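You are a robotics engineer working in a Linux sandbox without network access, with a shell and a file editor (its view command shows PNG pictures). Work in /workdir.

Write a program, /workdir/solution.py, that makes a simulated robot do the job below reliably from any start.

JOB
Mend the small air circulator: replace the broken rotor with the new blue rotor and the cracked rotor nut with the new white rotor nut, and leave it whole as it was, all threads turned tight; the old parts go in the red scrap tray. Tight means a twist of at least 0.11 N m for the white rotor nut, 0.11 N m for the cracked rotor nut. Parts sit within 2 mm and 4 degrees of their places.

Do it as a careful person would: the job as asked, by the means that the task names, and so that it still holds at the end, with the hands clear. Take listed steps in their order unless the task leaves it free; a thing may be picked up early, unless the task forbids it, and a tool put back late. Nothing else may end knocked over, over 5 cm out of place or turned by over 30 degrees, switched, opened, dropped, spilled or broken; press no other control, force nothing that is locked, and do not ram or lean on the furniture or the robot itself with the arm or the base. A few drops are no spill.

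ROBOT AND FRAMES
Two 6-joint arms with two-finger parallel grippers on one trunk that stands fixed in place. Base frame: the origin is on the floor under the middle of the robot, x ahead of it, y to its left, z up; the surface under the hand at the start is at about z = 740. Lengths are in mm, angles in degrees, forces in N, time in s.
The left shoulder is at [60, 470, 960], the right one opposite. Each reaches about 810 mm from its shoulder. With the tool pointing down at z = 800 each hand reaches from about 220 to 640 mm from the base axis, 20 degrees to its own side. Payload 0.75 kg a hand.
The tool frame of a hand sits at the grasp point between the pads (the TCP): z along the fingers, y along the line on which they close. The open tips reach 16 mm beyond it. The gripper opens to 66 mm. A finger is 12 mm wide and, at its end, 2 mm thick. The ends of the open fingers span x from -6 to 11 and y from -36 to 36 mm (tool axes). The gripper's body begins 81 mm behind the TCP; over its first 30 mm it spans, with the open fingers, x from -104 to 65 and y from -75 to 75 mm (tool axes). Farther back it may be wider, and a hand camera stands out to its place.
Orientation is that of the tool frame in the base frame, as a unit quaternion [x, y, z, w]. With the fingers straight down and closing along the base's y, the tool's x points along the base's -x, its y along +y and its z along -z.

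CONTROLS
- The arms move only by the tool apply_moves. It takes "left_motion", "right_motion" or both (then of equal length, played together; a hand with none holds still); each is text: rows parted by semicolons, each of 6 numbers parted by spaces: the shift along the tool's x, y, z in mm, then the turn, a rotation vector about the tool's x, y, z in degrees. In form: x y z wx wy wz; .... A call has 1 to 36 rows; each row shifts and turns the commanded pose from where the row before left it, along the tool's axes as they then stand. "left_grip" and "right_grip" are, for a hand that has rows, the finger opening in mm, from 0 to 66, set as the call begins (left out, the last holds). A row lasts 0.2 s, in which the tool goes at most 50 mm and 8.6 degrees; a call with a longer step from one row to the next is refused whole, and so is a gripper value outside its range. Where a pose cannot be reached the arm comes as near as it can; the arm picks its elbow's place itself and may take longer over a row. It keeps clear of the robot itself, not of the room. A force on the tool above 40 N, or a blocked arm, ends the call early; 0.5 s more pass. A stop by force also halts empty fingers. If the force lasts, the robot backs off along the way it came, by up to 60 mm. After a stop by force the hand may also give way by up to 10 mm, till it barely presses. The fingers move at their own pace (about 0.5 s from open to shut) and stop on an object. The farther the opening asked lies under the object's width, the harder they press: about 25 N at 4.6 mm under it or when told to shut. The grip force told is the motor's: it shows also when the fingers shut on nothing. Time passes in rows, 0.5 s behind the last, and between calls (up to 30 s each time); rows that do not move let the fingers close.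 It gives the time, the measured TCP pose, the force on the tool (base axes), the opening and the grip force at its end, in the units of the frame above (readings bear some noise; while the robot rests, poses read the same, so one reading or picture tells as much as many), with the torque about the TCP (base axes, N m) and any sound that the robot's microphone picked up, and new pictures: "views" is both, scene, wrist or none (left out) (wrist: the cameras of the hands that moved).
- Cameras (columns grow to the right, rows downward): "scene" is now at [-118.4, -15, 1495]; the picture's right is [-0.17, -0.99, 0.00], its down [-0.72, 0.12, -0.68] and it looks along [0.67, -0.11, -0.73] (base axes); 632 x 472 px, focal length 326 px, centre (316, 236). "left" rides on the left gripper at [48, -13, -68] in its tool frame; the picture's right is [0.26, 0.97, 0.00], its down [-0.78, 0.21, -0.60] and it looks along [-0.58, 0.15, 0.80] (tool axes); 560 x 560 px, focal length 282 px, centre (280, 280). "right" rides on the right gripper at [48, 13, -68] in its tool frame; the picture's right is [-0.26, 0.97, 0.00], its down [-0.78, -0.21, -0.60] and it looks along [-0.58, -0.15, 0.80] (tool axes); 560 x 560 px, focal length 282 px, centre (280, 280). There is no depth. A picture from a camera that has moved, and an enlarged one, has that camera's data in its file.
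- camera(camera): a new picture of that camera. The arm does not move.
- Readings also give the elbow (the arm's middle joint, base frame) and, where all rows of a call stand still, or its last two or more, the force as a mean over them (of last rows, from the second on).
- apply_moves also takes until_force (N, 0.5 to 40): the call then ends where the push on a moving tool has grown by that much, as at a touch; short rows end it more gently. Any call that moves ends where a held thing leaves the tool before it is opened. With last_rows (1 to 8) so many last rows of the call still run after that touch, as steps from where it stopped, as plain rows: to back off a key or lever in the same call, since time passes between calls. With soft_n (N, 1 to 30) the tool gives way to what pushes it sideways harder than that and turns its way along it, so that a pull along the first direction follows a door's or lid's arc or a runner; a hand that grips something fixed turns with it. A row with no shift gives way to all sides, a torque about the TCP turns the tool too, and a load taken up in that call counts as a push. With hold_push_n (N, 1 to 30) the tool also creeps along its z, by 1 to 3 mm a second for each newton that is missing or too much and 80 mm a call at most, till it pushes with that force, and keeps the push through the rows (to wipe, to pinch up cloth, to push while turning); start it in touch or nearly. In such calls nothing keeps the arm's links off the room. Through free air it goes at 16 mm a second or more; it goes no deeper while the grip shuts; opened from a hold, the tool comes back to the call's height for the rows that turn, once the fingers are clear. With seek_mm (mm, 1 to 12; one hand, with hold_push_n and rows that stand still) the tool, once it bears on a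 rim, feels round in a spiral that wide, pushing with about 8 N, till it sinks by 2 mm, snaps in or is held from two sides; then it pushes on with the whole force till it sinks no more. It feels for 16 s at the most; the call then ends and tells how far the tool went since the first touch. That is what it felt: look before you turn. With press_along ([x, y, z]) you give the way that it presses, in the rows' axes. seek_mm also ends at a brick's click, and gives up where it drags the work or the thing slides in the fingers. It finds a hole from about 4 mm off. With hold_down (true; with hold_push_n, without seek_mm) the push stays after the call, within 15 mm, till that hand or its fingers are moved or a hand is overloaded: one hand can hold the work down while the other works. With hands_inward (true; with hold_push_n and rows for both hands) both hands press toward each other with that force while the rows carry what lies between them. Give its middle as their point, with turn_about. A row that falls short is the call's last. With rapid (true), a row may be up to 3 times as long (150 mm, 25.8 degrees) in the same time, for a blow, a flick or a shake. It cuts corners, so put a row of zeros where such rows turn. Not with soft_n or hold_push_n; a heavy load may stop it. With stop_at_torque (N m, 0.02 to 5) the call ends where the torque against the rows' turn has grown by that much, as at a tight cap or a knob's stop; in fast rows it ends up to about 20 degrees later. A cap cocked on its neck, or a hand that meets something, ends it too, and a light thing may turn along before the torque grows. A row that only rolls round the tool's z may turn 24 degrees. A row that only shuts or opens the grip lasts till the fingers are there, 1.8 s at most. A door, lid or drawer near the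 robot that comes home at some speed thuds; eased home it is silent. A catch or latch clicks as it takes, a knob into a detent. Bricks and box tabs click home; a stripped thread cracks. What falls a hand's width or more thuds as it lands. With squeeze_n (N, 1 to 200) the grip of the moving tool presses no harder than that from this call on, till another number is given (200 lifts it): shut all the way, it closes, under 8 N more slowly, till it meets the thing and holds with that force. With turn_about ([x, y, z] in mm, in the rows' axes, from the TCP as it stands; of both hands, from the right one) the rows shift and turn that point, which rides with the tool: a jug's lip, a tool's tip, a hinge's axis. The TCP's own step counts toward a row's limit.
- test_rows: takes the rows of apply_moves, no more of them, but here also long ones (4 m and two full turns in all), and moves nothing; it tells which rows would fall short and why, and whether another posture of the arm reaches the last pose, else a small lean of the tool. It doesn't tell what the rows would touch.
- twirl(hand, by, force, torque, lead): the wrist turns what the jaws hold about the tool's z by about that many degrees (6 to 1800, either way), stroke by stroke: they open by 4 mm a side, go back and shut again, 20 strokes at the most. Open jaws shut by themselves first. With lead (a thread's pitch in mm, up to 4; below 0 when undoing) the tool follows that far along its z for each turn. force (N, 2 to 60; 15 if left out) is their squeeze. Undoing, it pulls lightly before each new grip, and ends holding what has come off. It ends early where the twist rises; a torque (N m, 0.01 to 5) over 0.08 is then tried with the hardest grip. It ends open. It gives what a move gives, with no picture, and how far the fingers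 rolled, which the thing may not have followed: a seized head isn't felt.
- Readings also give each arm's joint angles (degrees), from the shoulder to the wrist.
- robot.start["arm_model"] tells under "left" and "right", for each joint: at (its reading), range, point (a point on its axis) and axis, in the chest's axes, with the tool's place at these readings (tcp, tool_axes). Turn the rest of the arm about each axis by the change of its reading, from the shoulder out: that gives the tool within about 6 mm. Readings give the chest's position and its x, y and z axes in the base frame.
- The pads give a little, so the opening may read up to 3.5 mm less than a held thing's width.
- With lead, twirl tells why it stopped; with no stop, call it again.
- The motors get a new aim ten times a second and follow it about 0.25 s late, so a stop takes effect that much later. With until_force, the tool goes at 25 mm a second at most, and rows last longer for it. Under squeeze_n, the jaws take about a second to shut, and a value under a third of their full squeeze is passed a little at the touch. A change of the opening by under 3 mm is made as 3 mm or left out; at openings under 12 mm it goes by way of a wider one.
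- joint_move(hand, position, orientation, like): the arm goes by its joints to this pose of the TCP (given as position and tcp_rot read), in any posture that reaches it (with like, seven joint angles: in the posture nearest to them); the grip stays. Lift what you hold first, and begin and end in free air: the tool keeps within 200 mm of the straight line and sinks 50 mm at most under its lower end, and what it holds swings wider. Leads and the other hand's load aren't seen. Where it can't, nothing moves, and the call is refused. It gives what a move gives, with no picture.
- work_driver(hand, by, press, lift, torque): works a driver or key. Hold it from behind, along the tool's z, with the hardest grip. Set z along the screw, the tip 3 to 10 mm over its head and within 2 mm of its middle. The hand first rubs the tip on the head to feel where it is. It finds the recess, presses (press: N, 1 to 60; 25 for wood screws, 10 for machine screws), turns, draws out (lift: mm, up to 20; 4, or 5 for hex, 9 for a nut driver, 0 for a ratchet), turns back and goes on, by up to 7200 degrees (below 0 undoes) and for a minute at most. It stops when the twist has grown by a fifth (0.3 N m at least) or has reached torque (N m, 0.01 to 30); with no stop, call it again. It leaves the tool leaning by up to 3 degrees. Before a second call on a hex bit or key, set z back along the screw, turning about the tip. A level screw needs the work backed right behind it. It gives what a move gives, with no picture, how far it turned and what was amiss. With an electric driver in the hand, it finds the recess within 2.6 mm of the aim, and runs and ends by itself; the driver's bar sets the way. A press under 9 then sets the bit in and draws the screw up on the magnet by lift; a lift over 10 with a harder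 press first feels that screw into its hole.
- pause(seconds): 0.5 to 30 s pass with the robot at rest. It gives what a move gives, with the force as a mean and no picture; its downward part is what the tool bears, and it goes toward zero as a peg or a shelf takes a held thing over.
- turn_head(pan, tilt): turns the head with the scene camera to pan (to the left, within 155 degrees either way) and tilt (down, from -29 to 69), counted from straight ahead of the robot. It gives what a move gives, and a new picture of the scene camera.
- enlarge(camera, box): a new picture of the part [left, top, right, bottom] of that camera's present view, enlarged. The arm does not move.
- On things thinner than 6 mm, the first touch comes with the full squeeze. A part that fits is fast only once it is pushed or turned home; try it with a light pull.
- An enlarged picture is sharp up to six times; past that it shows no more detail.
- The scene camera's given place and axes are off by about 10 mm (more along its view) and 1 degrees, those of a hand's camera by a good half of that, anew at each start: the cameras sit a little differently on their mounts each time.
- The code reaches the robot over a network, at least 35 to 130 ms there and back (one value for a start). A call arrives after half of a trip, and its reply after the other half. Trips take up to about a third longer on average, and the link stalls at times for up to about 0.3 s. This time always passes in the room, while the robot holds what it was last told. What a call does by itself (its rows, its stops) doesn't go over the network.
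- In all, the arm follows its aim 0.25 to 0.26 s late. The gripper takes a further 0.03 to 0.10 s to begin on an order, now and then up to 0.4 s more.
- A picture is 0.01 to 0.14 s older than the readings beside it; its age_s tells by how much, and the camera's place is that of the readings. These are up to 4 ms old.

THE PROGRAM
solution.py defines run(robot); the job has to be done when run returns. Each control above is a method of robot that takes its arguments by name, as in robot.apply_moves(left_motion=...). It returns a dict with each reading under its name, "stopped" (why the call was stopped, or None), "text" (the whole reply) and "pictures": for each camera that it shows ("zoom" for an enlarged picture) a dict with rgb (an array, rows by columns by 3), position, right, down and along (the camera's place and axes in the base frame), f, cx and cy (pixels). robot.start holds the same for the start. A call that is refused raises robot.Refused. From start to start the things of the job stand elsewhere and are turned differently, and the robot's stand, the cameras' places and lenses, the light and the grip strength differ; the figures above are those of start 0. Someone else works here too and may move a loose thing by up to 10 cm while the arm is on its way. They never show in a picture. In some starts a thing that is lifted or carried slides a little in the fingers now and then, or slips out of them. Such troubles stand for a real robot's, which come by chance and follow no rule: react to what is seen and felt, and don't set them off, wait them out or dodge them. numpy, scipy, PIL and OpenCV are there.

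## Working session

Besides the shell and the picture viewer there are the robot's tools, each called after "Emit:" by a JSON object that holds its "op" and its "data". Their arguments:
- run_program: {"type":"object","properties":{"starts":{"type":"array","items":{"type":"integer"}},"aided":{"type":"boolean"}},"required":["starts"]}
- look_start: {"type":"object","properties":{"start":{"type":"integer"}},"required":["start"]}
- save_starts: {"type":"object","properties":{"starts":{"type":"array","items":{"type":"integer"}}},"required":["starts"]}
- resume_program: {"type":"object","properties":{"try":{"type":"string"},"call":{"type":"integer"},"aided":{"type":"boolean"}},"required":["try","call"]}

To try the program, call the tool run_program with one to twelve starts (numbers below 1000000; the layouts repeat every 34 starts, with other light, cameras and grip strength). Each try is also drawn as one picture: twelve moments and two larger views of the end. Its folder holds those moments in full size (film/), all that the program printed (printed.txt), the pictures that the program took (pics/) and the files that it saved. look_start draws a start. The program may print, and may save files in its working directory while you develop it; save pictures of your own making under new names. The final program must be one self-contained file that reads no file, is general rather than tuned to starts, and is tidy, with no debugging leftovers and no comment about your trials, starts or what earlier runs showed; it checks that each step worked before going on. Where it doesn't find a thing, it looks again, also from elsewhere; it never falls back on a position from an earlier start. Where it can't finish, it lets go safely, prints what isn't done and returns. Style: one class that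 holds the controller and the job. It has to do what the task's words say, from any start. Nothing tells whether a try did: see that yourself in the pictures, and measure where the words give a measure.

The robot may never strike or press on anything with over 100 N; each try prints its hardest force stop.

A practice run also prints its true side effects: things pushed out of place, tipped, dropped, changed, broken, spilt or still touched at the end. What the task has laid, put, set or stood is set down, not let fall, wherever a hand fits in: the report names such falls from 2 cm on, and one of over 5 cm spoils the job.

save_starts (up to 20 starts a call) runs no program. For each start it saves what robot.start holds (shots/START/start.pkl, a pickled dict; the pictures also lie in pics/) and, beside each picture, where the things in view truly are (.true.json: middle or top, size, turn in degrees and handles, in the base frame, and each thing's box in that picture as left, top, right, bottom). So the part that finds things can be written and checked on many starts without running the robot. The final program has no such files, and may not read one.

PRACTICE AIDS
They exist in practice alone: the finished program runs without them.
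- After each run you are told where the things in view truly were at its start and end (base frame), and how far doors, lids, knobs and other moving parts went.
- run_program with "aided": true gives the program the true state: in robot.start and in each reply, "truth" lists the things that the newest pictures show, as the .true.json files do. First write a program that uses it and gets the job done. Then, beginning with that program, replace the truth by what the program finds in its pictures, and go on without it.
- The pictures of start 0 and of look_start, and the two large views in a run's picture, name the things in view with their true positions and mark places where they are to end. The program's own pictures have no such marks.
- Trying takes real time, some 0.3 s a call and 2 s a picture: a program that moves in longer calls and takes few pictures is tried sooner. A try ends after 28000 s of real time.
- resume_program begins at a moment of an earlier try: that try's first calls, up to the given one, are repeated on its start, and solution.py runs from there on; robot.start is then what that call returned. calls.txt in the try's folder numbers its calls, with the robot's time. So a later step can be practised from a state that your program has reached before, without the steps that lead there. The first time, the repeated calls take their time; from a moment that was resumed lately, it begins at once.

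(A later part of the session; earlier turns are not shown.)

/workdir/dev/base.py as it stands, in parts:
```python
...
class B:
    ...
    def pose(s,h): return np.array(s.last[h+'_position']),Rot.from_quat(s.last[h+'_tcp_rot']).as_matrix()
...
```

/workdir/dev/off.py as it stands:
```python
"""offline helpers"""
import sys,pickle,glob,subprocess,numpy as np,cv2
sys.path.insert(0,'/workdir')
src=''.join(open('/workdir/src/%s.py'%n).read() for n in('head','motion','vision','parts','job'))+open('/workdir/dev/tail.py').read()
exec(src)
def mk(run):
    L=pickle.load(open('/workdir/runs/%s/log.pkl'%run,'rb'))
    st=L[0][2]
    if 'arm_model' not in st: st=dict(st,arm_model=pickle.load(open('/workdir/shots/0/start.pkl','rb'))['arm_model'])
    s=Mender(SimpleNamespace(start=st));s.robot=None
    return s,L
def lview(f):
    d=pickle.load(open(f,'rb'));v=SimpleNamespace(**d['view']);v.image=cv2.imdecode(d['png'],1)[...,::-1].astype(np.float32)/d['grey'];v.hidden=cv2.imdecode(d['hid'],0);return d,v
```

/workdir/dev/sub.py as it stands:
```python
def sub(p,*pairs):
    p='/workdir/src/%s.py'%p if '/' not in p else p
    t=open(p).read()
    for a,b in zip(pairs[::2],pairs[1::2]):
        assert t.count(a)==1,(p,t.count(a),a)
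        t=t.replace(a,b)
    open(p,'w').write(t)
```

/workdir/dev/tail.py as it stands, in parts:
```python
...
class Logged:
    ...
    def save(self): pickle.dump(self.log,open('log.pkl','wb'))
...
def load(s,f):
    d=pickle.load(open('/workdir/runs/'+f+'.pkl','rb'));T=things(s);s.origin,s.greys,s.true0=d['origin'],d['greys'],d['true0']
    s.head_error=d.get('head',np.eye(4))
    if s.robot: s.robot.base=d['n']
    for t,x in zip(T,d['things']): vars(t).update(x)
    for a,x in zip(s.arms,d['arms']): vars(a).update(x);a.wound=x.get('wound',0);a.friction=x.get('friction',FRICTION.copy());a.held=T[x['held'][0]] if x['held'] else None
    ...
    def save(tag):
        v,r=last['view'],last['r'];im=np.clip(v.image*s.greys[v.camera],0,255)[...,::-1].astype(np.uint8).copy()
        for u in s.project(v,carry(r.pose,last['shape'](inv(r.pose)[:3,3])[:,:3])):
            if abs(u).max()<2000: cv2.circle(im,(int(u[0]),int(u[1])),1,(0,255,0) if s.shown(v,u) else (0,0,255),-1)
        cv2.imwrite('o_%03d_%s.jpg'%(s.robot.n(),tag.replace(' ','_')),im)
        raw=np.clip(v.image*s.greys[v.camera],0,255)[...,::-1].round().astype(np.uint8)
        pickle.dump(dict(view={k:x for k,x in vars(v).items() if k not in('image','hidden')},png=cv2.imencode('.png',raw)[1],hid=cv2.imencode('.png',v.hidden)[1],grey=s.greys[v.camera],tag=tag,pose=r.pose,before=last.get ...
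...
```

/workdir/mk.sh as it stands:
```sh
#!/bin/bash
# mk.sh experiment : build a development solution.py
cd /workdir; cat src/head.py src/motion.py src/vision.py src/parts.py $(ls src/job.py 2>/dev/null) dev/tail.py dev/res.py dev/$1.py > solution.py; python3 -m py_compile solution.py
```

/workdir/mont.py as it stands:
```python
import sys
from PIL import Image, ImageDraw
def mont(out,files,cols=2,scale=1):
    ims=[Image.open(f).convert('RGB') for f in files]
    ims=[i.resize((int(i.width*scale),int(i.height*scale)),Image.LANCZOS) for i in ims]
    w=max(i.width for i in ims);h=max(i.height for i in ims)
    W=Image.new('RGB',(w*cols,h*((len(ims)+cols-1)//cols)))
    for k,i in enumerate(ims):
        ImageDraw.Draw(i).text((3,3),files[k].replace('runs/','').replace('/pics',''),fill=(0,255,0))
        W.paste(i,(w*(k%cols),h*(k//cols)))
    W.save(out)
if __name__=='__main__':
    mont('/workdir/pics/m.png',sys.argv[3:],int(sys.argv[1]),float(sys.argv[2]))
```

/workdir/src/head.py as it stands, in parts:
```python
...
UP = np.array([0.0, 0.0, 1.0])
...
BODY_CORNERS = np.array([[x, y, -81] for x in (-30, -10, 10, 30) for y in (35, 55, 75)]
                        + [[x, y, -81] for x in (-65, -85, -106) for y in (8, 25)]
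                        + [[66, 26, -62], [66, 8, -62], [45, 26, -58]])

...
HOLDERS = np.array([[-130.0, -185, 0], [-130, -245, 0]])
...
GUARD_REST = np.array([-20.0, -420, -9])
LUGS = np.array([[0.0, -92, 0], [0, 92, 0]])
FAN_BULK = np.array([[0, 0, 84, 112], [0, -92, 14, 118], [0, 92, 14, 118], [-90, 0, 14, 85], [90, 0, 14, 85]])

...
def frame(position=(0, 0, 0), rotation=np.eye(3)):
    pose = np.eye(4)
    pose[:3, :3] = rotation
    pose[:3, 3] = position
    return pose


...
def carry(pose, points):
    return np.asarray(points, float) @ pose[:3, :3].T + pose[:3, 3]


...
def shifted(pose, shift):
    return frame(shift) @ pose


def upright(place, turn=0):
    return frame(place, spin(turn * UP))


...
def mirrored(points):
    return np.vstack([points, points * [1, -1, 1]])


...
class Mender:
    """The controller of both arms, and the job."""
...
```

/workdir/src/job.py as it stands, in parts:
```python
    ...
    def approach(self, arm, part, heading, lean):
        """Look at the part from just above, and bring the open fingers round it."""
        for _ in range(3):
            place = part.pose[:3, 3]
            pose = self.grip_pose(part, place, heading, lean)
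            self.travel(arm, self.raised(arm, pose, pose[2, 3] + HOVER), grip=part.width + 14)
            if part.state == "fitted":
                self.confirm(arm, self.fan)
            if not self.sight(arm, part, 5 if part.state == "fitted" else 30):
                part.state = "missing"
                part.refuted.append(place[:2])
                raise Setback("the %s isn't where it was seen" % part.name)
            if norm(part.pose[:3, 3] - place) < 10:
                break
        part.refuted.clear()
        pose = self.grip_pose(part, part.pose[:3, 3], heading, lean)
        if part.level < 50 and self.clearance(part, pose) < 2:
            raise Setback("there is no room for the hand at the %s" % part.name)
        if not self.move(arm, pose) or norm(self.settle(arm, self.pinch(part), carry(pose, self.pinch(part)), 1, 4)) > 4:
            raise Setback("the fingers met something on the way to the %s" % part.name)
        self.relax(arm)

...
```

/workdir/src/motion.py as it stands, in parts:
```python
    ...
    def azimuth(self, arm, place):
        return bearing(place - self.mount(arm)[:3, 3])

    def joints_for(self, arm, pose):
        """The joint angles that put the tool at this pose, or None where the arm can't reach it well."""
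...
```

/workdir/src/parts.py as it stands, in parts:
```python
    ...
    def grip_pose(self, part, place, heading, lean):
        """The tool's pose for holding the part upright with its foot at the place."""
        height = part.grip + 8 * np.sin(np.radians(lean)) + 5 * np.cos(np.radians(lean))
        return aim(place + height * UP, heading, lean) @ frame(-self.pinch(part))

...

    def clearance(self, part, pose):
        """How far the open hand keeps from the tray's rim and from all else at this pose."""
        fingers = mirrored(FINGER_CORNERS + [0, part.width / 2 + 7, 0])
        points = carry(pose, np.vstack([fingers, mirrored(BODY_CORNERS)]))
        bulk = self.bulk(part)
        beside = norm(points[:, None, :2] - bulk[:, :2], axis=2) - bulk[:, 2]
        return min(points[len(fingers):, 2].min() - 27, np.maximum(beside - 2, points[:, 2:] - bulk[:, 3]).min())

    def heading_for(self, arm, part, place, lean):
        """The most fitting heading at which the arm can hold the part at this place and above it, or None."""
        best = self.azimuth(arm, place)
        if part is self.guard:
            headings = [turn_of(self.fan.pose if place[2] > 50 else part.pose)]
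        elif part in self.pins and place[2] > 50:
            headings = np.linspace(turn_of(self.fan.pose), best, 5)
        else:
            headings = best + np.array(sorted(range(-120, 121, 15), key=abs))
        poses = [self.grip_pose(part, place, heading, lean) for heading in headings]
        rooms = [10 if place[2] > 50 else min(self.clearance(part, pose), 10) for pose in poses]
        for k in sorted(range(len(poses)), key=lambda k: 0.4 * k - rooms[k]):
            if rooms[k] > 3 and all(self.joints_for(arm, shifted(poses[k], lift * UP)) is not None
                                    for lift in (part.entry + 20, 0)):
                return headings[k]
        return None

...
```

```bash
cd /workdir && cat > dev/t_p4.py <<'E'
exec(open('/workdir/dev/off.py').read())
import json
for i in (4,30):
    th=[]
    for c in ('scene','left','right'): th+=json.load(open(f'/workdir/shots/{i}/pics/000_{c}.true.json'))['things']
    g=lambda n:[t for t in th if t['name']==n and 'centre' in t][0]
    s=Mender(SimpleNamespace(start=pickle.load(open(f'/workdir/shots/{i}/start.pkl','rb'))))
    s.origin=np.r_[g('small fan body')['centre'][:2],749]
    for t,n in((s.new_nut,'white rotor nut'),(s.new_rotor,'blue rotor'),(s.tray,'red scrap tray')):
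        t.pose=upright(np.r_[np.array(g(n)['centre'][:2])-s.origin[:2],0],g(n)['yaw']+90);t.state='loose'
    s.guard.state='loose';s.guard.pose=upright(GUARD_REST);s.guard.level=-9
    for p,h in zip(s.pins,HOLDERS): p.state='stowed';p.pose=frame(h+UP);p.level=1
    p=s.new_rotor;pl=p.pose[:3,3]
    for a in s.arms:
        print(i,a.name)
        for lean in range(10,56,5):
            o='%2d '%lean
            for h in range(-75,76,15):
                P=s.grip_pose(p,pl,s.azimuth(a,pl)+h,lean)
                r=[s.joints_for(a,shifted(P,l*UP)) is not None for l in (0,35,58)]
                o+=' %4d%s'%(s.clearance(p,P),''.join('+' if x else '.' for x in r))
            print(o)
E
python3 dev/t_p4.py
```

```text
4 left
10    11...   11...   11...   21...   17...    4...    5...    1...   -6...    8...    6...
15    21...   18...   18...   27...   25...    9...    6...    2...   -7...    2...    5...
20    30...   26...   24...   30...   34...   15...    5...    2...   -4...   -3...    1...
25    36...   36...   33...   35...   37...   23...    7...    1...   -7...   -7...   -3...
30    30...   30...   30...   30...   30...   30...   11...    3...   -6...   -8...   -7...
35    22...   22...   22...   22...   22...   22...   17...    2...   -6...   -5...  -11...
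40    14...   14...   14...   14...   14...   14...   14...    4...   -7...   -8...  -15...
45     6...    6...    6...    6...    6...    6.++    6...    6...   -4...   -8...  -17...
50    -2...   -2...   -2...   -2...   -2.++   -2.++   -2.++   -2...   -7...   -7...  -19...
55   -10...  -10...  -10...  -10...  -10.++  -10.++  -10.++  -10...  -10...  -10...  -21...
4 right
10     5...    4...   -3...    1...   10...    0...    3...    4...    2...   14...   -4...
15     4...    3...   -1...   -5...    4...   -4...   -1...    0...    0...    7...  -10...
20     7...    3...   -3...  -12...    0+++   -7+++   -5+++   -3...   -1...    0...  -10...
25    11...    4...   -2...  -12+++   -3+++   -9+++   -9+++   -5+++   -1...   -4...   -6...
30    17...    3...   -3+++   -7+++   -7+++   -9+++  -12+++   -6+++    0+++   -8...  -11...
35    22...    6...   -3+++  -13+++  -13+++   -8+++  -14+++   -7+++   -3+++   -8...  -10...
40    14...   10...    0+++  -11+++  -13+++  -12+++  -15+++   -6+++   -7+++   -5...  -14...
45     6...    6...   -3+++  -10+++  -14+++  -16+++  -14+++   -6+++   -9+++   -8...  -18...
50    -2...   -2..+   -2+++  -14+++  -16+++  -19+++  -14+++   -6+++   -9+++  -10..+  -21...
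55   -10...  -10..+  -10+++  -11+++  -17+++  -22+++  -14+++  -10+++  -10+++  -13..+  -23...
30 left
10    11...   11...   11...   11...   11...   24...   13...    2...    0...   -3...   -8...
15    18...   18...   18...   18...   18...   24...   21...    4...    3...   -1...  -10...
20    23...   23...   25...   23...   23...   26...   30...   11...    4...   -2...   -8...
25    28...   32...   35...   32...   28...   30...   37...   19...    4...   -2...  -12...
30    30...   30...   30...   30...   30...   30+++   30...   27...    7...    0...   -8...
35    22...   22...   22...   22.+.   22+++   22+++   22+++   22.+.   14...    2...   -9...
40    14...   14...   14...   14+++   14+++   14+++   14+++   14+++   14...    0...  -11...
45     6...    6...    6...    6+++    6+++    6+++    6+++    6+++    6...    5...   -5...
50    -2...   -2...   -2..+   -2+++   -2+++   -2+++   -2+++   -2+++   -2..+   -2...   -7...
55   -10...  -10...  -10..+  -10+++  -10+++  -10.++  -10+++  -10+++  -10..+  -10...  -10...
30 right
10    19...    2...    2...    0...   -8...    1...    8...   -5...   -1...    0...    0...
15    27...    9...    3...    0...   -5...   -4...    8...  -10...   -6...   -4...   -1...
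20    34...   16...    4...   -1...   -9...   -9...    2...  -12...  -10...   -7...    0...
25    35...   24...    6...    1...   -7...   -7...   -3...  -11...  -13...   -7...    0...
30    30...   30...   13...    3...   -6.++   -6+++   -9.++   -9...  -13...   -7...   -3...
35    22...   22...   20...    2.++   -8+++   -9+++  -11+++   -7.++  -11...   -6...   -8...
40    14...   14...   14...    6+++   -4+++  -12+++   -9+++   -8+++  -10...   -5...  -10...
45     6...    6...    6...    6+++   -3+++  -14+++  -13+++   -9+++   -9...   -4...   -9...
50    -2...   -2...   -2..+   -2+++   -4+++  -16+++  -16+++   -9+++   -9..+   -4...  -11...
55   -10...  -10...  -10.++  -10+++  -10+++  -17+++  -19+++  -10+++  -10.++  -10...  -14...
```

```bash
cd /workdir && python3 - <<'E'
import json
for i in (4,12):
  for t in json.load(open(f'shots/{i}/pics/000_scene.true.json'))['things']:
    print({k:v for k,v in t.items() if k!='box'})
E
python3 mont.py 2 1 shots/4/pics/000_scene.png shots/12/pics/000_scene.png
```

```text
{'name': 'blue rotor', 'centre': [570.0, -61.0, 763.0], 'size': [118.0, 121.0, 28.0], 'yaw': -90.0, 'tilt': 0, 'foot_top_z': [749.0, 777.0]}
{'name': 'front guard', 'centre': [520.0, -235.0, 864.0], 'size': [202.0, 164.0, 42.0], 'yaw': -90.0, 'tilt': 0, 'foot_top_z': [843.0, 885.0]}
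{'name': 'white rotor nut', 'centre': [428.0, -437.0, 758.0], 'size': [26.0, 26.0, 18.0], 'yaw': -89.0, 'tilt': 0, 'foot_top_z': [749.0, 767.0]}
{'name': 'guard pin', 'centre': [520.0, -327.0, 854.0], 'size': [17.0, 17.0, 25.0], 'yaw': -90.0, 'tilt': 0, 'foot_top_z': [842.0, 867.0]}
{'name': 'broken rotor', 'centre': [513.0, -238.0, 835.0], 'size': [118.0, 106.0, 28.0], 'yaw': -90.0, 'tilt': 0, 'foot_top_z': [821.0, 849.0]}
{'name': 'cracked rotor nut', 'centre': [520.0, -235.0, 858.0], 'size': [26.0, 26.0, 18.0], 'yaw': -90.0, 'tilt': 0, 'foot_top_z': [849.0, 867.0]}
{'name': 'red scrap tray', 'top': [500.0, 119.0, 753.0], 'size': [156.0, 252.0], 'yaw': -90.0}
{'name': 'red scrap tray', 'centre': [500.0, 119.0, 760.0], 'size': [164.0, 260.0, 22.0], 'yaw': -90.0, 'tilt': 0, 'foot_top_z': [749.0, 771.0]}
{'name': 'small fan body', 'centre': [520.0, -235.0, 804.0], 'size': [204.0, 198.0, 110.0], 'yaw': -90.0, 'tilt': 0, 'foot_top_z': [749.0, 859.0]}
{'name': 'fan parts board', 'centre': [500.0, -170.0, 750.0], 'size': [750.0, 330.0, 21.0], 'yaw': -90.0, 'tilt': 0, 'foot_top_z': [740.0, 761.0]}
{'name': 'blue rotor', 'centre': [570.0, -61.0, 763.0], 'size': [118.0, 121.0, 28.0], 'yaw': -90.0, 'tilt': 0, 'foot_top_z': [749.0, 777.0]}
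{'name': 'front guard', 'centre': [520.0, -235.0, 864.0], 'size': [202.0, 164.0, 42.0], 'yaw': -90.0, 'tilt': 0, 'foot_top_z': [843.0, 885.0]}
{'name': 'white rotor nut', 'centre': [499.0, -397.0, 758.0], 'size': [26.0, 26.0, 18.0], 'yaw': -98.0, 'tilt': 0, 'foot_top_z': [749.0, 767.0]}
{'name': 'guard pin', 'centre': [520.0, -143.0, 854.0], 'size': [17.0, 17.0, 25.0], 'yaw': -90.0, 'tilt': 0, 'foot_top_z': [842.0, 867.0]}
{'name': 'guard pin', 'centre': [520.0, -327.0, 854.0], 'size': [17.0, 17.0, 25.0], 'yaw': -90.0, 'tilt': 0, 'foot_top_z': [842.0, 867.0]}
{'name': 'broken rotor', 'centre': [513.0, -238.0, 835.0], 'size': [118.0, 106.0, 28.0], 'yaw': -90.0, 'tilt': 0, 'foot_top_z': [821.0, 849.0]}
{'name': 'cracked rotor nut', 'centre': [520.0, -235.0, 858.0], 'size': [26.0, 26.0, 18.0], 'yaw': -90.0, 'tilt': 0, 'foot_top_z': [849.0, 867.0]}
{'name': 'red scrap tray', 'top': [500.0, 119.0, 753.0], 'size': [156.0, 252.0], 'yaw': -90.0}
{'name': 'red scrap tray', 'centre': [500.0, 119.0, 760.0], 'size': [164.0, 260.0, 22.0], 'yaw': -90.0, 'tilt': 0, 'foot_top_z': [749.0, 771.0]}
{'name': 'fan parts board', 'centre': [500.0, -170.0, 750.0], 'size': [750.0, 330.0, 21.0], 'yaw': -90.0, 'tilt': 0, 'foot_top_z': [740.0, 761.0]}
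{'name': 'small fan body', 'centre': [520.0, -235.0, 804.0], 'size': [204.0, 198.0, 110.0], 'yaw': -90.0, 'tilt': 0, 'foot_top_z': [749.0, 859.0]}
```

View /workdir/pics/m.png

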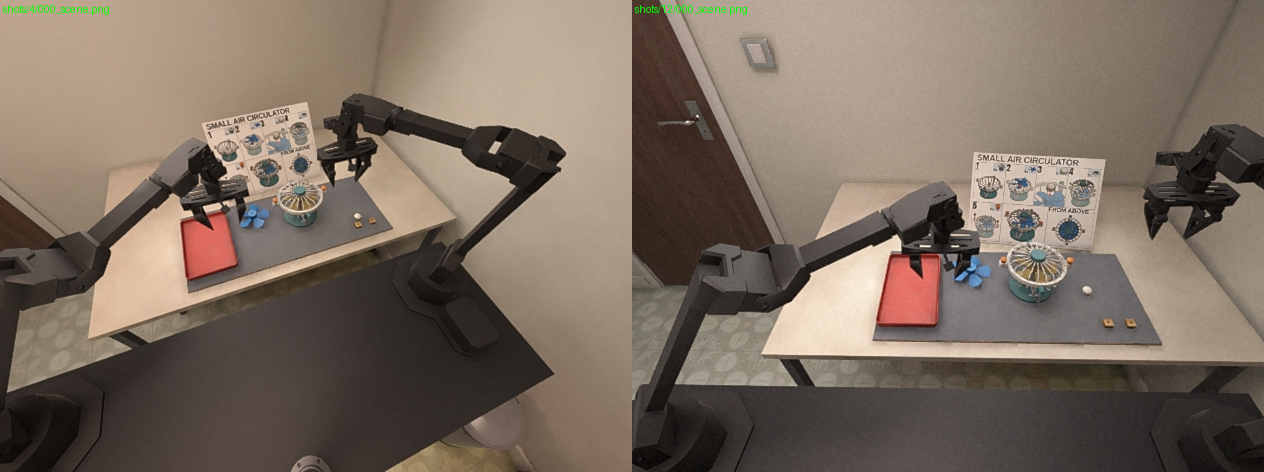

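```bash
cd /workdir && python3 - <<'E'
exec(open('/workdir/dev/sub.py').read())
sub('head',"FAN_BULK = np.array([[0, 0, 84, 112], [0, -92, 14, 118], [0, 92, 14, 118], [-90, 0, 14, 85], [90, 0, 14, 85]])",
"FAN_BULK = np.array([[0, 0, 83, 101], [0, -92, 12, 108], [0, 92, 12, 108], [-90, 0, 12, 85], [90, 0, 12, 85]])")
E
python3 dev/t_p4.py | sed -n 12,22p;  python3 dev/t_plan.py | grep -e '^4 ' -e '^12 ' -e '^30' -e '^17' -e '^2 ' -e '^31'
```

```text
4 right
10    10...    6...    1...    3...   11...    1...    5...    6...    4...   16...    1...
15    13...    8...    1...   -1...    5...   -2...    0...    2...    1...    9...   -1...
20    14...    7...    0...   -5...    1+++   -5+++   -3+++   -1...    0...    2...   -5...
25    14...    8...    0...  -10+++   -2+++   -7+++   -7+++   -3+++    0...   -2...   -3...
30    19...   13...    3+++   -5+++   -6+++   -7+++  -10+++   -4+++    1+++   -6...   -6...
35    22...   12...    0+++  -10+++  -11+++   -7+++  -12+++   -5+++   -1+++   -6...   -9...
40    14...   12...    1+++   -9+++  -11+++  -11+++  -13+++   -4+++   -5+++   -3...  -13...
45     6...    6...    6+++   -7+++  -13+++  -15+++  -12+++   -4+++   -7+++   -6...  -17...
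50    -2...   -2..+   -2+++  -12+++  -15+++  -18+++  -12+++   -4+++   -7+++   -9..+  -20...
55   -10...  -10..+  -10+++  -10+++  -16+++  -21+++  -12+++  -10+++  -10+++  -12..+  -22...
2 [ 470 -185] sw0 | [ 50 174] direct 20 h-15 | [-180 -186] direct 0 h0
4 [ 520 -235] sw0 | [ 50 174] relay [None, 30] | [ -92 -202] direct 0 h-15
12 [ 520 -235] sw0 | [ 50 174] relay [None, 30] | [ -21 -162] direct 0 h-75
17 [ 520 -185] sw0 | [ 50 174] relay [35, None] | [-133  70] direct 5 h-75
30 [ 570 -185] sw8 | [ -2 183] relay [30, 40] | [ 16 -135] direct 5 h60
31 [ 520 -135] sw0 | [-35 185] relay [5, 25] | [-154 -193] direct 0 h0
```

```bash
cd /workdir && python3 - <<'E'
from PIL import Image
ims=[]
for i,box in ((12,(220,150,420,320)),(4,(150,130,400,260))):
    im=Image.open(f'shots/{i}/pics/000_scene.png').crop(box);im=im.resize((im.width*4,im.height*4),Image.LANCZOS);ims.append(im.point(lambda v:min(255,int(255*(v/255)**0.6))))
W=Image.new('RGB',(1800,680));W.paste(ims[0],(0,0));W.paste(ims[1],(800,0));W.save('pics/m.png')
E
```

```text
(no output)
```

View /workdir/pics/m.png

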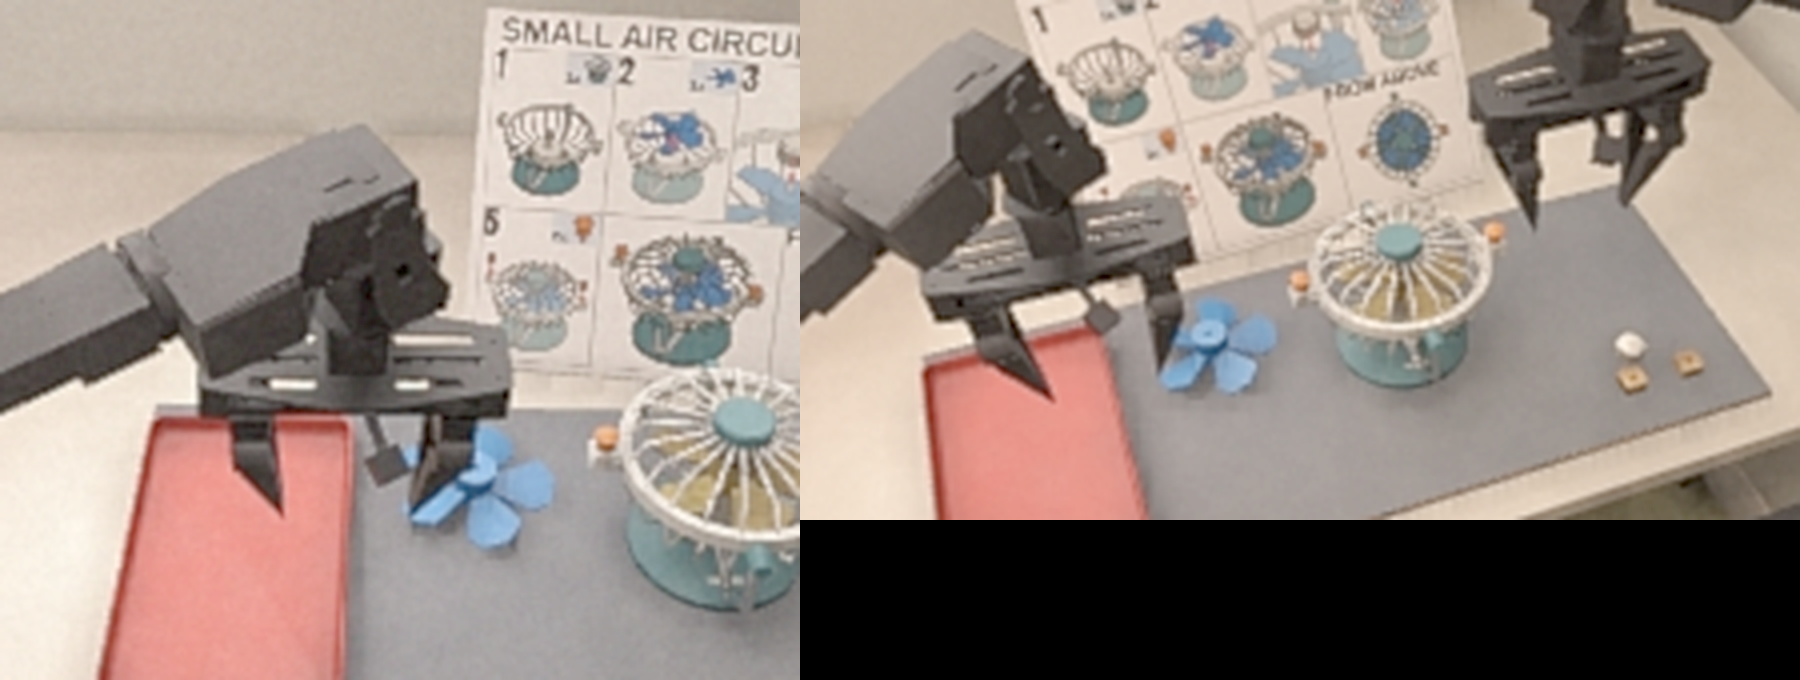

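```bash
cd /workdir && python3 - <<'E'
exec(open('/workdir/dev/sub.py').read())
sub('head',"""                        + [[x, y, -81] for x in (-65, -85, -106) for y in (8, 25)]
                        + [[66, 26, -62], [66, 8, -62], [45, 26, -58]])""",
"""                        + [[x, y, -81] for x in (-65, -85, -106) for y in (8, 25)])
CAMERA_CORNERS = np.array([[x, y, z] for x in (-11, 11) for y in (-11, 11) for z in (0, -18)])""")
sub('parts',"def clearance(self, part, pose):","def clearance(self, arm, part, pose):",
"np.vstack([fingers, mirrored(BODY_CORNERS)])","np.vstack([fingers, mirrored(BODY_CORNERS), carry(arm.lens, CAMERA_CORNERS)])",
"self.clearance(part, pose), 10)","self.clearance(arm, part, pose), 10)")
sub('job',"self.clearance(part, pose) < 2","self.clearance(arm, part, pose) < 2")
sub('/workdir/dev/t_p4.py',"s.clearance(p,P)","s.clearance(a,p,P)")
E
python3 dev/t_p4.py | sed -n 1,22p;  python3 dev/t_plan.py; echo 'def main(s):
    go(s,resume(s),LAST)
LAST=14;VERBOSE=False' > dev/y2.py; ./mk.sh y2
```

```text
4 left
10    21...   21...   21...   28...   19...   12...    8...    5...    1...    9...    5...
15    28...   28...   28...   29...   27...   13...   10...    4...   -1...    4...    4...
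20    33...   33...   33...   33...   36...   17...   14...    7...   -1...   -1...    2...
25    40...   39...   37...   37...   40...   25...   14...    6...   -2...   -5...   -2...
30    33...   33...   33...   33...   33...   32...   13...    6...   -4...   -6...   -6...
35    26...   26...   26...   26...   26...   26...   19...   11...    0...   -3...  -10...
40    18...   18...   18...   18...   18...   18...   18...    9...   -3...   -6...  -14...
45    10...   10...   10...   10...   10...   10.++   10...   10...   -2...   -6...  -16...
50     3...    3...    3...    3...    3.++    3.++    3.++    3...    2...   -5...  -18...
55    -5...   -5...   -5...   -5...   -5.++   -5.++   -5.++   -5...   -5...   -6...  -20...
4 right
10    10...    6...    1...    3...   11...   22...    7...    1...    1...   14...    1...
15    13...    8...    1...   -1...    5...   15...    3...   -3...   -1...    9...   -1...
20    14...    7...    0...   -5...    1+++    9+++    2+++   -5...   -2...    2...   -5...
25    14...    8...    0...  -10+++   -2+++    3+++    0+++   -4+++   -1...   -2...   -3...
30    19...   13...    3+++   -5+++   -6+++   -2+++   -2+++   -4+++   -5+++   -6...   -6...
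35    26...   12...    0+++  -10+++  -11+++   -7+++   -1+++   -6+++   -8+++   -6...   -9...
40    18...   12...    1+++   -9+++  -11+++  -11+++   -1+++   -8+++  -11+++   -8...  -13...
45    10...   10...    6+++   -7+++  -13+++  -15+++   -3+++  -10+++  -12+++  -10...  -17...
50     3...    3..+    2+++  -12+++  -15+++  -18+++   -4+++  -11+++  -13+++  -10..+  -20...
55    -5...   -5..+   -5+++   -6+++  -16+++  -21+++   -6+++  -13+++  -14+++  -12..+  -22...
0 [ 470 -235] sw0 | [ 50 174] direct 10 h0 | [-144  2] direct 0 h105
1 [420 -85] sw0 | [ 50 174] relay [0, None] | [ -41 -150] direct 5 h60
2 [ 470 -185] sw0 | [ 50 174] direct 20 h0 | [-180 -186] direct 0 h0
3 [ 420 -185] sw0 | [ 50 174] direct 10 h0 | [ -27 -188] direct 0 h0
4 [ 520 -235] sw0 | [ 50 174] direct 20 h0 | [ -92 -202] direct 0 h-15
5 [ 470 -135] sw0 | [ 50 174] relay [15, 30] | [-167 -65] direct 0 h15
6 [420 -85] sw0 | [ 50 174] relay [0, None] | [ 37 -177] direct 0 h-45
7 [470 -35] sw12 | [ 50 174] relay [0, None] | [-160 -192] direct 10 h-30
8 [ 470 -135] sw0 | [ 50 174] relay [15, 30] | [-88 141] direct 0 h45
9 [ 420 -185] sw0 | [ 50 174] direct 10 h0 | [  7 -161] direct 0 h-120
10 [ 470 -135] sw0 | [ 50 174] relay [15, 30] | [-153 -87] direct 0 h30
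11 [ 420 -135] sw0 | [-49 191] direct 10 h0 | [-147 -81] direct 0 h30
12 [ 520 -235] sw0 | [ 50 174] direct 20 h0 | [ -21 -162] direct 0 h-75
13 [420 -85] sw0 | [ 50 174] relay [0, None] | [ -94 -169] direct 0 h-30
14 [ 420 -235] sw0 | [ 50 174] direct 0 h0 | [ -37 -172] direct 0 h15
15 [420 -85] sw0 | [ 50 174] relay [0, None] | [ 39 -183] direct 0 h0
16 [ 470 -135] sw0 | [ 50 174] relay [15, 30] | [-169  24] direct 0 h-15
17 [ 520 -185] sw0 | [ 50 174] relay [35, None] | [-133  70] direct 0 h75
18 [ 470 -135] sw0 | [ 50 174] relay [15, 30] | [-173 -36] direct 0 h15
19 [420 -85] sw0 | [ 50 174] relay [0, None] | [ -21 -180] direct 0 h0
20 [470 -85] sw0 | [ 29 183] relay [0, None] | [-135 -22] direct 5 h-15
21 [ 420 -185] sw0 | [ 50 174] direct 10 h0 | [-57 164] direct 0 h30
22 [ 520 -185] sw0 | [ 50 174] relay [35, None] | [-115 -143] direct 0 h75
23 [ 420 -185] sw0 | [ 50 174] direct 10 h0 | [ -24 -134] direct 10 h0
24 [ 470 -185] sw0 | [ 50 174] direct 20 h0 | [ -30 -183] direct 0 h15
25 [420 -85] sw0 | [ 50 174] relay [0, None] | [-141 -138] direct 0 h30
26 [470 -35] sw12 | [ 50 174] relay [0, None] | [ 20 -178] direct 10 h15
27 [ 470 -135] sw0 | [ 50 174] relay [15, 30] | [-157 -78] direct 0 h29
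28 [470 -85] sw0 | [ 50 174] relay [5, None] | [ 13 -137] direct 10 h30
29 [420 -85] sw0 | [ 50 174] relay [0, None] | [ -32 -179] direct 0 h0
30 [ 570 -185] sw8 | [ -2 183] relay [30, 40] | [ 16 -135] direct 5 h60
31 [ 520 -135] sw0 | [-35 185] relay [5, 25] | [-154 -193] direct 0 h0
32 [ 470 -135] sw0 | [ 50 174] relay [15, 30] | [-178 -121] direct 0 h0
33 [470 -35] sw12 | [ 50 174] relay [0, None] | [-149  30] direct 10 h-30
```

Emit:
{"op": "run_program", "data": {"starts": [7,26,33,30,4,22,17,9,1,8,20,2], "aided": true}}

```text
start 7: the program ran to its end; ended at 174 s after 111 calls; force stops 0; side effects: none; picture: runs/049_start7/film.png
truly, at the start (base frame, mm): blue rotor middle [520.0, 139.0, 763.0], turned -90.0 degrees; front guard middle [470.0, -35.0, 864.0], turned -90.0 degrees; white rotor nut middle [310.0, -227.0, 758.0], turned 81.0 degrees; guard pin middle [470.0, 57.0, 854.0], turned -90.0 degrees; guard pin middle [470.0, -127.0, 854.0], turned -90.0 degrees; broken rotor middle [463.0, -38.0, 835.0], turned -90.0 degrees; cracked rotor nut middle [470.0, -35.0, 858.0], turned -90.0 degrees; red scrap tray top [450.0, 319.0, 753.0], turned -90.0 degrees; small fan body middle [470.0, -35.0, 804.0], turned -90.0 degrees; fan parts board middle [450.0, 30.0, 750.0], turned -90.0 degrees; red scrap tray middle [450.0, 319.0, 760.0], turned -90.0 degrees
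truly, at the end (base frame, mm): blue rotor middle [520.0, 139.0, 763.0], turned -90.0 degrees; front guard middle [471.0, -36.0, 864.0], turned -91.0 degrees; white rotor nut middle [310.0, -227.0, 758.0], turned 81.0 degrees; guard pin middle [405.0, 14.0, 756.0], turned 130.0 degrees; broken rotor middle [464.0, -38.0, 835.0], turned -91.0 degrees; cracked rotor nut middle [471.0, -35.0, 858.0], turned -91.0 degrees; red scrap tray top [450.0, 319.0, 753.0], turned -90.0 degrees; small fan body middle [471.0, -35.0, 804.0], turned -91.0 degrees; fan parts board middle [450.0, 30.0, 750.0], turned -90.0 degrees; red scrap tray middle [450.0, 319.0, 760.0], turned -90.0 degrees; small air circulator leaflet middle [767.0, -82.0, 873.0], turned -81.0 degrees

start 26: the program ran to its end; ended at 520 s after 400 calls; force stops 0; side effects: none; picture: runs/049_start26/film.png
truly, at the start (base frame, mm): blue rotor middle [520.0, 139.0, 763.0], turned -90.0 degrees; front guard middle [470.0, -35.0, 864.0], turned -90.0 degrees; white rotor nut middle [490.0, -213.0, 758.0], turned -116.0 degrees; guard pin middle [470.0, 57.0, 854.0], turned -90.0 degrees; guard pin middle [470.0, -127.0, 854.0], turned -90.0 degrees; broken rotor middle [463.0, -38.0, 835.0], turned -90.0 degrees; cracked rotor nut middle [470.0, -35.0, 858.0], turned -90.0 degrees; red scrap tray top [450.0, 319.0, 753.0], turned -90.0 degrees; small fan body middle [470.0, -35.0, 804.0], turned -90.0 degrees; fan parts board middle [450.0, 30.0, 750.0], turned -90.0 degrees; red scrap tray middle [450.0, 319.0, 760.0], turned -90.0 degrees
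truly, at the end (base frame, mm): blue rotor middle [520.0, 139.0, 763.0], turned -90.0 degrees; front guard middle [447.0, -457.0, 761.0], turned -91.0 degrees; white rotor nut middle [490.0, -213.0, 758.0], turned -116.0 degrees; guard pin middle [340.0, -220.0, 762.0], turned -81.0 degrees; guard pin middle [340.0, -280.0, 762.0], turned -56.0 degrees; broken rotor middle [434.0, -34.0, 835.0], turned -96.0 degrees; cracked rotor nut middle [487.0, -25.0, 813.0], turned -103.0 degrees; red scrap tray top [450.0, 319.0, 753.0], turned -90.0 degrees; red scrap tray middle [450.0, 319.0, 760.0], turned -90.0 degrees

start 33: the program ran to its end; ended at 450 s after 341 calls; force stops 0; side effects: none; picture: runs/049_start33/film.png
truly, at the start (base frame, mm): blue rotor middle [520.0, 139.0, 763.0], turned -90.0 degrees; front guard middle [470.0, -35.0, 864.0], turned -90.0 degrees; white rotor nut middle [321.0, -5.0, 758.0], turned 66.0 degrees; guard pin middle [470.0, 57.0, 854.0], turned -90.0 degrees; guard pin middle [470.0, -127.0, 854.0], turned -90.0 degrees; broken rotor middle [463.0, -38.0, 835.0], turned -90.0 degrees; cracked rotor nut middle [470.0, -35.0, 858.0], turned -90.0 degrees; red scrap tray top [450.0, 319.0, 753.0], turned -90.0 degrees; red scrap tray middle [450.0, 319.0, 760.0], turned -90.0 degrees; small fan body middle [470.0, -35.0, 804.0], turned -90.0 degrees; fan parts board middle [450.0, 30.0, 750.0], turned -90.0 degrees; small air circulator leaflet middle [747.0, 52.0, 873.0], turned -95.0 degrees
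truly, at the end (base frame, mm): blue rotor middle [520.0, 139.0, 763.0], turned -90.0 degrees; front guard middle [450.0, -455.0, 761.0], turned -90.0 degrees; white rotor nut middle [321.0, -5.0, 758.0], turned 66.0 degrees; guard pin middle [340.0, -220.0, 762.0], turned -106.0 degrees; guard pin middle [340.0, -280.0, 762.0], turned -53.0 degrees; broken rotor middle [443.0, -31.0, 835.0], turned -83.0 degrees; cracked rotor nut middle [450.0, -27.0, 863.0], turned -17.0 degrees; red scrap tray top [450.0, 319.0, 753.0], turned -90.0 degrees; small fan body middle [450.0, -27.0, 804.0], turned -80.0 degrees; fan parts board middle [450.0, 30.0, 750.0], turned -90.0 degrees; small air circulator leaflet middle [747.0, 52.0, 873.0], turned -95.0 degrees; red scrap tray middle [450.0, 319.0, 760.0], turned -90.0 degrees

start 30: the program ran to its end; ended at 555 s after 421 calls; force stops 0; side effects: sf rotor worn is still touched; picture: runs/049_start30/film.png
truly, at the start (base frame, mm): blue rotor middle [568.0, -2.0, 763.0], turned -4.0 degrees; front guard middle [570.0, -185.0, 864.0], turned -90.0 degrees; white rotor nut middle [586.0, -320.0, 758.0], turned 122.0 degrees; guard pin middle [570.0, -277.0, 854.0], turned -90.0 degrees; broken rotor middle [563.0, -188.0, 835.0], turned -90.0 degrees; cracked rotor nut middle [570.0, -185.0, 858.0], turned -90.0 degrees; red scrap tray top [550.0, 169.0, 753.0], turned -90.0 degrees; small fan body middle [570.0, -185.0, 804.0], turned -90.0 degrees; fan parts board middle [550.0, -120.0, 750.0], turned -90.0 degrees; red scrap tray middle [550.0, 169.0, 760.0], turned -90.0 degrees
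truly, at the end (base frame, mm): blue rotor middle [568.0, -2.0, 763.0], turned -3.0 degrees; front guard middle [551.0, -605.0, 761.0], turned -91.0 degrees; white rotor nut middle [586.0, -320.0, 758.0], turned 122.0 degrees; guard pin middle [440.0, -370.0, 762.0], turned -82.0 degrees; guard pin middle [440.0, -430.0, 762.0], turned -81.0 degrees; broken rotor middle [408.0, -11.0, 893.0], turned -73.0 degrees; cracked rotor nut middle [474.0, 165.0, 762.0], turned -77.0 degrees; red scrap tray top [550.0, 169.0, 753.0], turned -90.0 degrees; fan parts board middle [550.0, -120.0, 750.0], turned -90.0 degrees; small fan body middle [570.0, -178.0, 804.0], turned -93.0 degrees; red scrap tray middle [550.0, 169.0, 760.0], turned -90.0 degrees; small air circulator leaflet middle [851.0, -75.0, 873.0], turned -90.0 degrees

start 4: the program ran to its end; ended at 894 s after 625 calls; force stops 0; side effects: none; picture: runs/049_start4/film.png
truly, at the start (base frame, mm): blue rotor middle [570.0, -61.0, 763.0], turned -90.0 degrees; front guard middle [520.0, -235.0, 864.0], turned -90.0 degrees; white rotor nut middle [428.0, -437.0, 758.0], turned -89.0 degrees; guard pin middle [520.0, -327.0, 854.0], turned -90.0 degrees; broken rotor middle [513.0, -238.0, 835.0], turned -90.0 degrees; cracked rotor nut middle [520.0, -235.0, 858.0], turned -90.0 degrees; red scrap tray top [500.0, 119.0, 753.0], turned -90.0 degrees; red scrap tray middle [500.0, 119.0, 760.0], turned -90.0 degrees; small fan body middle [520.0, -235.0, 804.0], turned -90.0 degrees; fan parts board middle [500.0, -170.0, 750.0], turned -90.0 degrees
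truly, at the end (base frame, mm): blue rotor middle [519.0, -237.0, 835.0], turned -103.0 degrees; front guard middle [519.0, -234.0, 864.0], turned -89.0 degrees; guard pin middle [521.0, -326.0, 854.0], turned -99.0 degrees; broken rotor middle [524.0, 109.0, 767.0], turned -38.0 degrees; cracked rotor nut middle [422.0, 116.0, 762.0], turned -43.0 degrees; red scrap tray top [500.0, 119.0, 753.0], turned -90.0 degrees; small fan body middle [519.0, -234.0, 804.0], turned -89.0 degrees; fan parts board middle [500.0, -170.0, 750.0], turned -90.0 degrees

start 22: the program ran to its end; ended at 883 s after 646 calls; force stops 0; side effects: sf pin0 is still touched; picture: runs/049_start22/film.png
truly, at the start (base frame, mm): blue rotor middle [570.0, -11.0, 763.0], turned -90.0 degrees; front guard middle [520.0, -185.0, 864.0], turned -90.0 degrees; white rotor nut middle [405.0, -328.0, 758.0], turned -147.0 degrees; guard pin middle [520.0, -93.0, 854.0], turned -90.0 degrees; guard pin middle [520.0, -277.0, 854.0], turned -90.0 degrees; broken rotor middle [513.0, -188.0, 835.0], turned -90.0 degrees; red scrap tray top [500.0, 169.0, 753.0], turned -90.0 degrees; small fan body middle [520.0, -185.0, 804.0], turned -90.0 degrees; red scrap tray middle [500.0, 169.0, 760.0], turned -90.0 degrees; fan parts board middle [500.0, -120.0, 750.0], turned -90.0 degrees
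truly, at the end (base frame, mm): blue rotor middle [521.0, -184.0, 835.0], turned -128.0 degrees; front guard middle [523.0, -181.0, 864.0], turned -92.0 degrees; white rotor nut middle [523.0, -182.0, 858.0], turned -33.0 degrees; guard pin middle [528.0, -86.0, 887.0], turned -74.0 degrees; broken rotor middle [523.0, 159.0, 767.0], turned -43.0 degrees; cracked rotor nut middle [424.0, 165.0, 762.0], turned -38.0 degrees; red scrap tray top [501.0, 169.0, 753.0], turned -90.0 degrees; small fan body middle [523.0, -182.0, 804.0], turned -92.0 degrees; fan parts board middle [501.0, -120.0, 750.0], turned -90.0 degrees; small air circulator leaflet middle [788.0, -119.0, 873.0], turned -93.0 degrees; red scrap tray middle [501.0, 169.0, 760.0], turned -90.0 degrees

start 17: the program ran to its end; ended at 215 s after 127 calls; force stops 0; side effects: none; picture: runs/049_start17/film.png
truly, at the start (base frame, mm): blue rotor middle [570.0, -11.0, 763.0], turned -90.0 degrees; front guard middle [520.0, -185.0, 864.0], turned -90.0 degrees; white rotor nut middle [387.0, -115.0, 758.0], turned 53.0 degrees; guard pin middle [520.0, -93.0, 854.0], turned -90.0 degrees; guard pin middle [520.0, -277.0, 854.0], turned -90.0 degrees; broken rotor middle [513.0, -188.0, 835.0], turned -90.0 degrees; cracked rotor nut middle [520.0, -185.0, 858.0], turned -90.0 degrees; red scrap tray top [500.0, 169.0, 753.0], turned -90.0 degrees; small fan body middle [520.0, -185.0, 804.0], turned -90.0 degrees; red scrap tray middle [500.0, 169.0, 760.0], turned -90.0 degrees; fan parts board middle [500.0, -120.0, 750.0], turned -90.0 degrees; small air circulator leaflet middle [823.0, -193.0, 873.0], turned -98.0 degrees
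truly, at the end (base frame, mm): blue rotor middle [570.0, -11.0, 763.0], turned -90.0 degrees; front guard middle [525.0, -187.0, 864.0], turned -95.0 degrees; white rotor nut middle [387.0, -115.0, 758.0], turned 53.0 degrees; guard pin middle [563.0, -111.0, 756.0], turned -106.0 degrees; guard pin middle [390.0, -429.0, 762.0], turned -83.0 degrees; broken rotor middle [518.0, -189.0, 835.0], turned -94.0 degrees; cracked rotor nut middle [526.0, -186.0, 858.0], turned -95.0 degrees; red scrap tray top [500.0, 169.0, 753.0], turned -90.0 degrees; small fan body middle [526.0, -186.0, 804.0], turned -95.0 degrees; red scrap tray middle [500.0, 169.0, 760.0], turned -90.0 degrees

start 9: the program ran to its end; ended at 858 s after 630 calls; force stops 0; side effects: none; picture: runs/049_start9/film.png
truly, at the start (base frame, mm): blue rotor middle [470.0, -11.0, 763.0], turned -90.0 degrees; front guard middle [420.0, -185.0, 864.0], turned -90.0 degrees; white rotor nut middle [427.0, -346.0, 758.0], turned 66.0 degrees; guard pin middle [420.0, -93.0, 854.0], turned -90.0 degrees; guard pin middle [420.0, -277.0, 854.0], turned -90.0 degrees; broken rotor middle [413.0, -188.0, 835.0], turned -90.0 degrees; red scrap tray top [400.0, 169.0, 753.0], turned -90.0 degrees; small fan body middle [420.0, -185.0, 804.0], turned -90.0 degrees; fan parts board middle [400.0, -120.0, 750.0], turned -90.0 degrees; red scrap tray middle [400.0, 169.0, 760.0], turned -90.0 degrees; small air circulator leaflet middle [708.0, -196.0, 873.0], turned -97.0 degrees
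truly, at the end (base frame, mm): blue rotor middle [417.0, -190.0, 835.0], turned -105.0 degrees; front guard middle [418.0, -186.0, 864.0], turned -94.0 degrees; guard pin middle [401.0, -268.0, 859.0], turned -131.0 degrees; broken rotor middle [428.0, 156.0, 767.0], turned -36.0 degrees; cracked rotor nut middle [323.0, 165.0, 762.0], turned 18.0 degrees; red scrap tray top [400.0, 169.0, 753.0], turned -90.0 degrees; small fan body middle [418.0, -187.0, 804.0], turned -93.0 degrees; red scrap tray middle [400.0, 169.0, 760.0], turned -90.0 degrees; fan parts board middle [400.0, -120.0, 750.0], turned -90.0 degrees

start 1: the program ran to its end; ended at 817 s after 565 calls; force stops 0; side effects: none; picture: runs/049_start1/film.png
truly, at the start (base frame, mm): blue rotor middle [470.0, 89.0, 763.0], turned -90.0 degrees; front guard middle [420.0, -85.0, 864.0], turned -90.0 degrees; white rotor nut middle [379.0, -235.0, 758.0], turned -95.0 degrees; guard pin middle [420.0, 7.0, 854.0], turned -90.0 degrees; guard pin middle [420.0, -177.0, 854.0], turned -90.0 degrees; broken rotor middle [413.0, -88.0, 835.0], turned -90.0 degrees; cracked rotor nut middle [420.0, -85.0, 858.0], turned -90.0 degrees; red scrap tray top [400.0, 269.0, 753.0], turned -90.0 degrees; fan parts board middle [400.0, -20.0, 750.0], turned -90.0 degrees; small fan body middle [420.0, -85.0, 804.0], turned -90.0 degrees; red scrap tray middle [400.0, 269.0, 760.0], turned -90.0 degrees; small air circulator leaflet middle [699.0, -115.0, 873.0], turned -93.0 degrees
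truly, at the end (base frame, mm): blue rotor middle [418.0, -89.0, 835.0], turned -103.0 degrees; front guard middle [418.0, -86.0, 864.0], turned -92.0 degrees; white rotor nut middle [419.0, -86.0, 858.0], turned -149.0 degrees; guard pin middle [421.0, 6.0, 854.0], turned -91.0 degrees; guard pin middle [289.0, -331.0, 767.0], turned -59.0 degrees; broken rotor middle [428.0, 256.0, 767.0], turned -62.0 degrees; cracked rotor nut middle [327.0, 264.0, 762.0], turned 39.0 degrees; red scrap tray top [400.0, 269.0, 753.0], turned -90.0 degrees; red scrap tray middle [400.0, 269.0, 760.0], turned -90.0 degrees

start 8: the program ran to its end; ended at 1018 s after 702 calls; force stops 0; side effects: none; picture: runs/049_start8/film.png
truly, at the start (base frame, mm): blue rotor middle [520.0, 39.0, 763.0], turned -90.0 degrees; front guard middle [470.0, -135.0, 864.0], turned -90.0 degrees; white rotor nut middle [382.0, 6.0, 758.0], turned 24.0 degrees; guard pin middle [470.0, -227.0, 854.0], turned -90.0 degrees; broken rotor middle [463.0, -138.0, 835.0], turned -90.0 degrees; cracked rotor nut middle [470.0, -135.0, 858.0], turned -90.0 degrees; red scrap tray top [450.0, 219.0, 753.0], turned -90.0 degrees; red scrap tray middle [450.0, 219.0, 760.0], turned -90.0 degrees; fan parts board middle [450.0, -70.0, 750.0], turned -90.0 degrees; small fan body middle [470.0, -135.0, 804.0], turned -90.0 degrees
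truly, at the end (base frame, mm): blue rotor middle [467.0, -137.0, 835.0], turned -138.0 degrees; front guard middle [469.0, -136.0, 864.0], turned -94.0 degrees; white rotor nut middle [469.0, -135.0, 858.0], turned -37.0 degrees; guard pin middle [493.0, -339.0, 756.0], turned 18.0 degrees; broken rotor middle [483.0, 210.0, 767.0], turned -131.0 degrees; cracked rotor nut middle [386.0, 213.0, 762.0], turned 17.0 degrees; red scrap tray top [450.0, 219.0, 753.0], turned -90.0 degrees; red scrap tray middle [450.0, 219.0, 760.0], turned -90.0 degrees; small fan body middle [469.0, -135.0, 804.0], turned -94.0 degrees

start 20: the program ran to its end; ended at 921 s after 597 calls; force stops 0; side effects: sf pin1 is still touched; picture: runs/049_start20/film.png
truly, at the start (base frame, mm): blue rotor middle [499.0, 98.0, 763.0], turned -90.0 degrees; front guard middle [470.0, -85.0, 864.0], turned -90.0 degrees; white rotor nut middle [335.0, -107.0, 758.0], turned -148.0 degrees; guard pin middle [470.0, 7.0, 854.0], turned -90.0 degrees; guard pin middle [470.0, -177.0, 854.0], turned -90.0 degrees; broken rotor middle [463.0, -88.0, 835.0], turned -90.0 degrees; red scrap tray top [450.0, 269.0, 753.0], turned -90.0 degrees; small fan body middle [470.0, -85.0, 804.0], turned -90.0 degrees; fan parts board middle [450.0, -20.0, 750.0], turned -90.0 degrees; red scrap tray middle [450.0, 269.0, 760.0], turned -90.0 degrees
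truly, at the end (base frame, mm): blue rotor middle [468.0, -85.0, 835.0], turned -114.0 degrees; front guard middle [467.0, -82.0, 867.0], turned -91.0 degrees; white rotor nut middle [469.0, -82.0, 858.0], turned -148.0 degrees; guard pin middle [340.0, -270.0, 767.0], turned -60.0 degrees; guard pin middle [467.0, 10.0, 889.0], turned -34.0 degrees; broken rotor middle [473.0, 256.0, 767.0], turned -63.0 degrees; cracked rotor nut middle [372.0, 264.0, 762.0], turned 39.0 degrees; red scrap tray top [450.0, 269.0, 753.0], turned -90.0 degrees; small fan body middle [469.0, -82.0, 804.0], turned -92.0 degrees; fan parts board middle [450.0, -20.0, 750.0], turned -90.0 degrees; small air circulator leaflet middle [765.0, -8.0, 873.0], turned -100.0 degrees; red scrap tray middle [450.0, 269.0, 760.0], turned -90.0 degrees

start 2: the program ran to its end; ended at 976 s after 818 calls; force stops 0; side effects: sf guard is still touched; picture: runs/049_start2/film.png
truly, at the start (base frame, mm): blue rotor middle [520.0, -11.0, 763.0], turned -90.0 degrees; front guard middle [470.0, -185.0, 864.0], turned -90.0 degrees; white rotor nut middle [290.0, -371.0, 758.0], turned 149.0 degrees; guard pin middle [470.0, -93.0, 854.0], turned -90.0 degrees; guard pin middle [470.0, -277.0, 854.0], turned -90.0 degrees; broken rotor middle [463.0, -188.0, 835.0], turned -90.0 degrees; cracked rotor nut middle [470.0, -185.0, 858.0], turned -90.0 degrees; red scrap tray top [450.0, 169.0, 753.0], turned -90.0 degrees; red scrap tray middle [450.0, 169.0, 760.0], turned -90.0 degrees; small fan body middle [470.0, -185.0, 804.0], turned -90.0 degrees; fan parts board middle [450.0, -120.0, 750.0], turned -90.0 degrees; small air circulator leaflet middle [743.0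, -48.0, 873.0], turned -94.0 degrees
truly, at the end (base frame, mm): blue rotor middle [469.0, -188.0, 835.0], turned -101.0 degrees; front guard middle [467.0, -183.0, 876.0], turned -87.0 degrees; white rotor nut middle [469.0, -185.0, 858.0], turned 160.0 degrees; guard pin middle [340.0, -370.0, 762.0], turned -67.0 degrees; guard pin middle [340.0, -430.0, 762.0], turned -60.0 degrees; broken rotor middle [475.0, 159.0, 767.0], turned -37.0 degrees; cracked rotor nut middle [373.0, 167.0, 762.0], turned 11.0 degrees; red scrap tray top [450.0, 169.0, 753.0], turned -90.0 degrees; small fan body middle [469.0, -185.0, 804.0], turned -91.0 degrees; fan parts board middle [450.0, -120.0, 750.0], turned -90.0 degrees; small air circulator leaflet middle [743.0, -48.0, 873.0], turned -94.0 degrees; red scrap tray middle [450.0, 169.0, 760.0], turned -90.0 degrees
```

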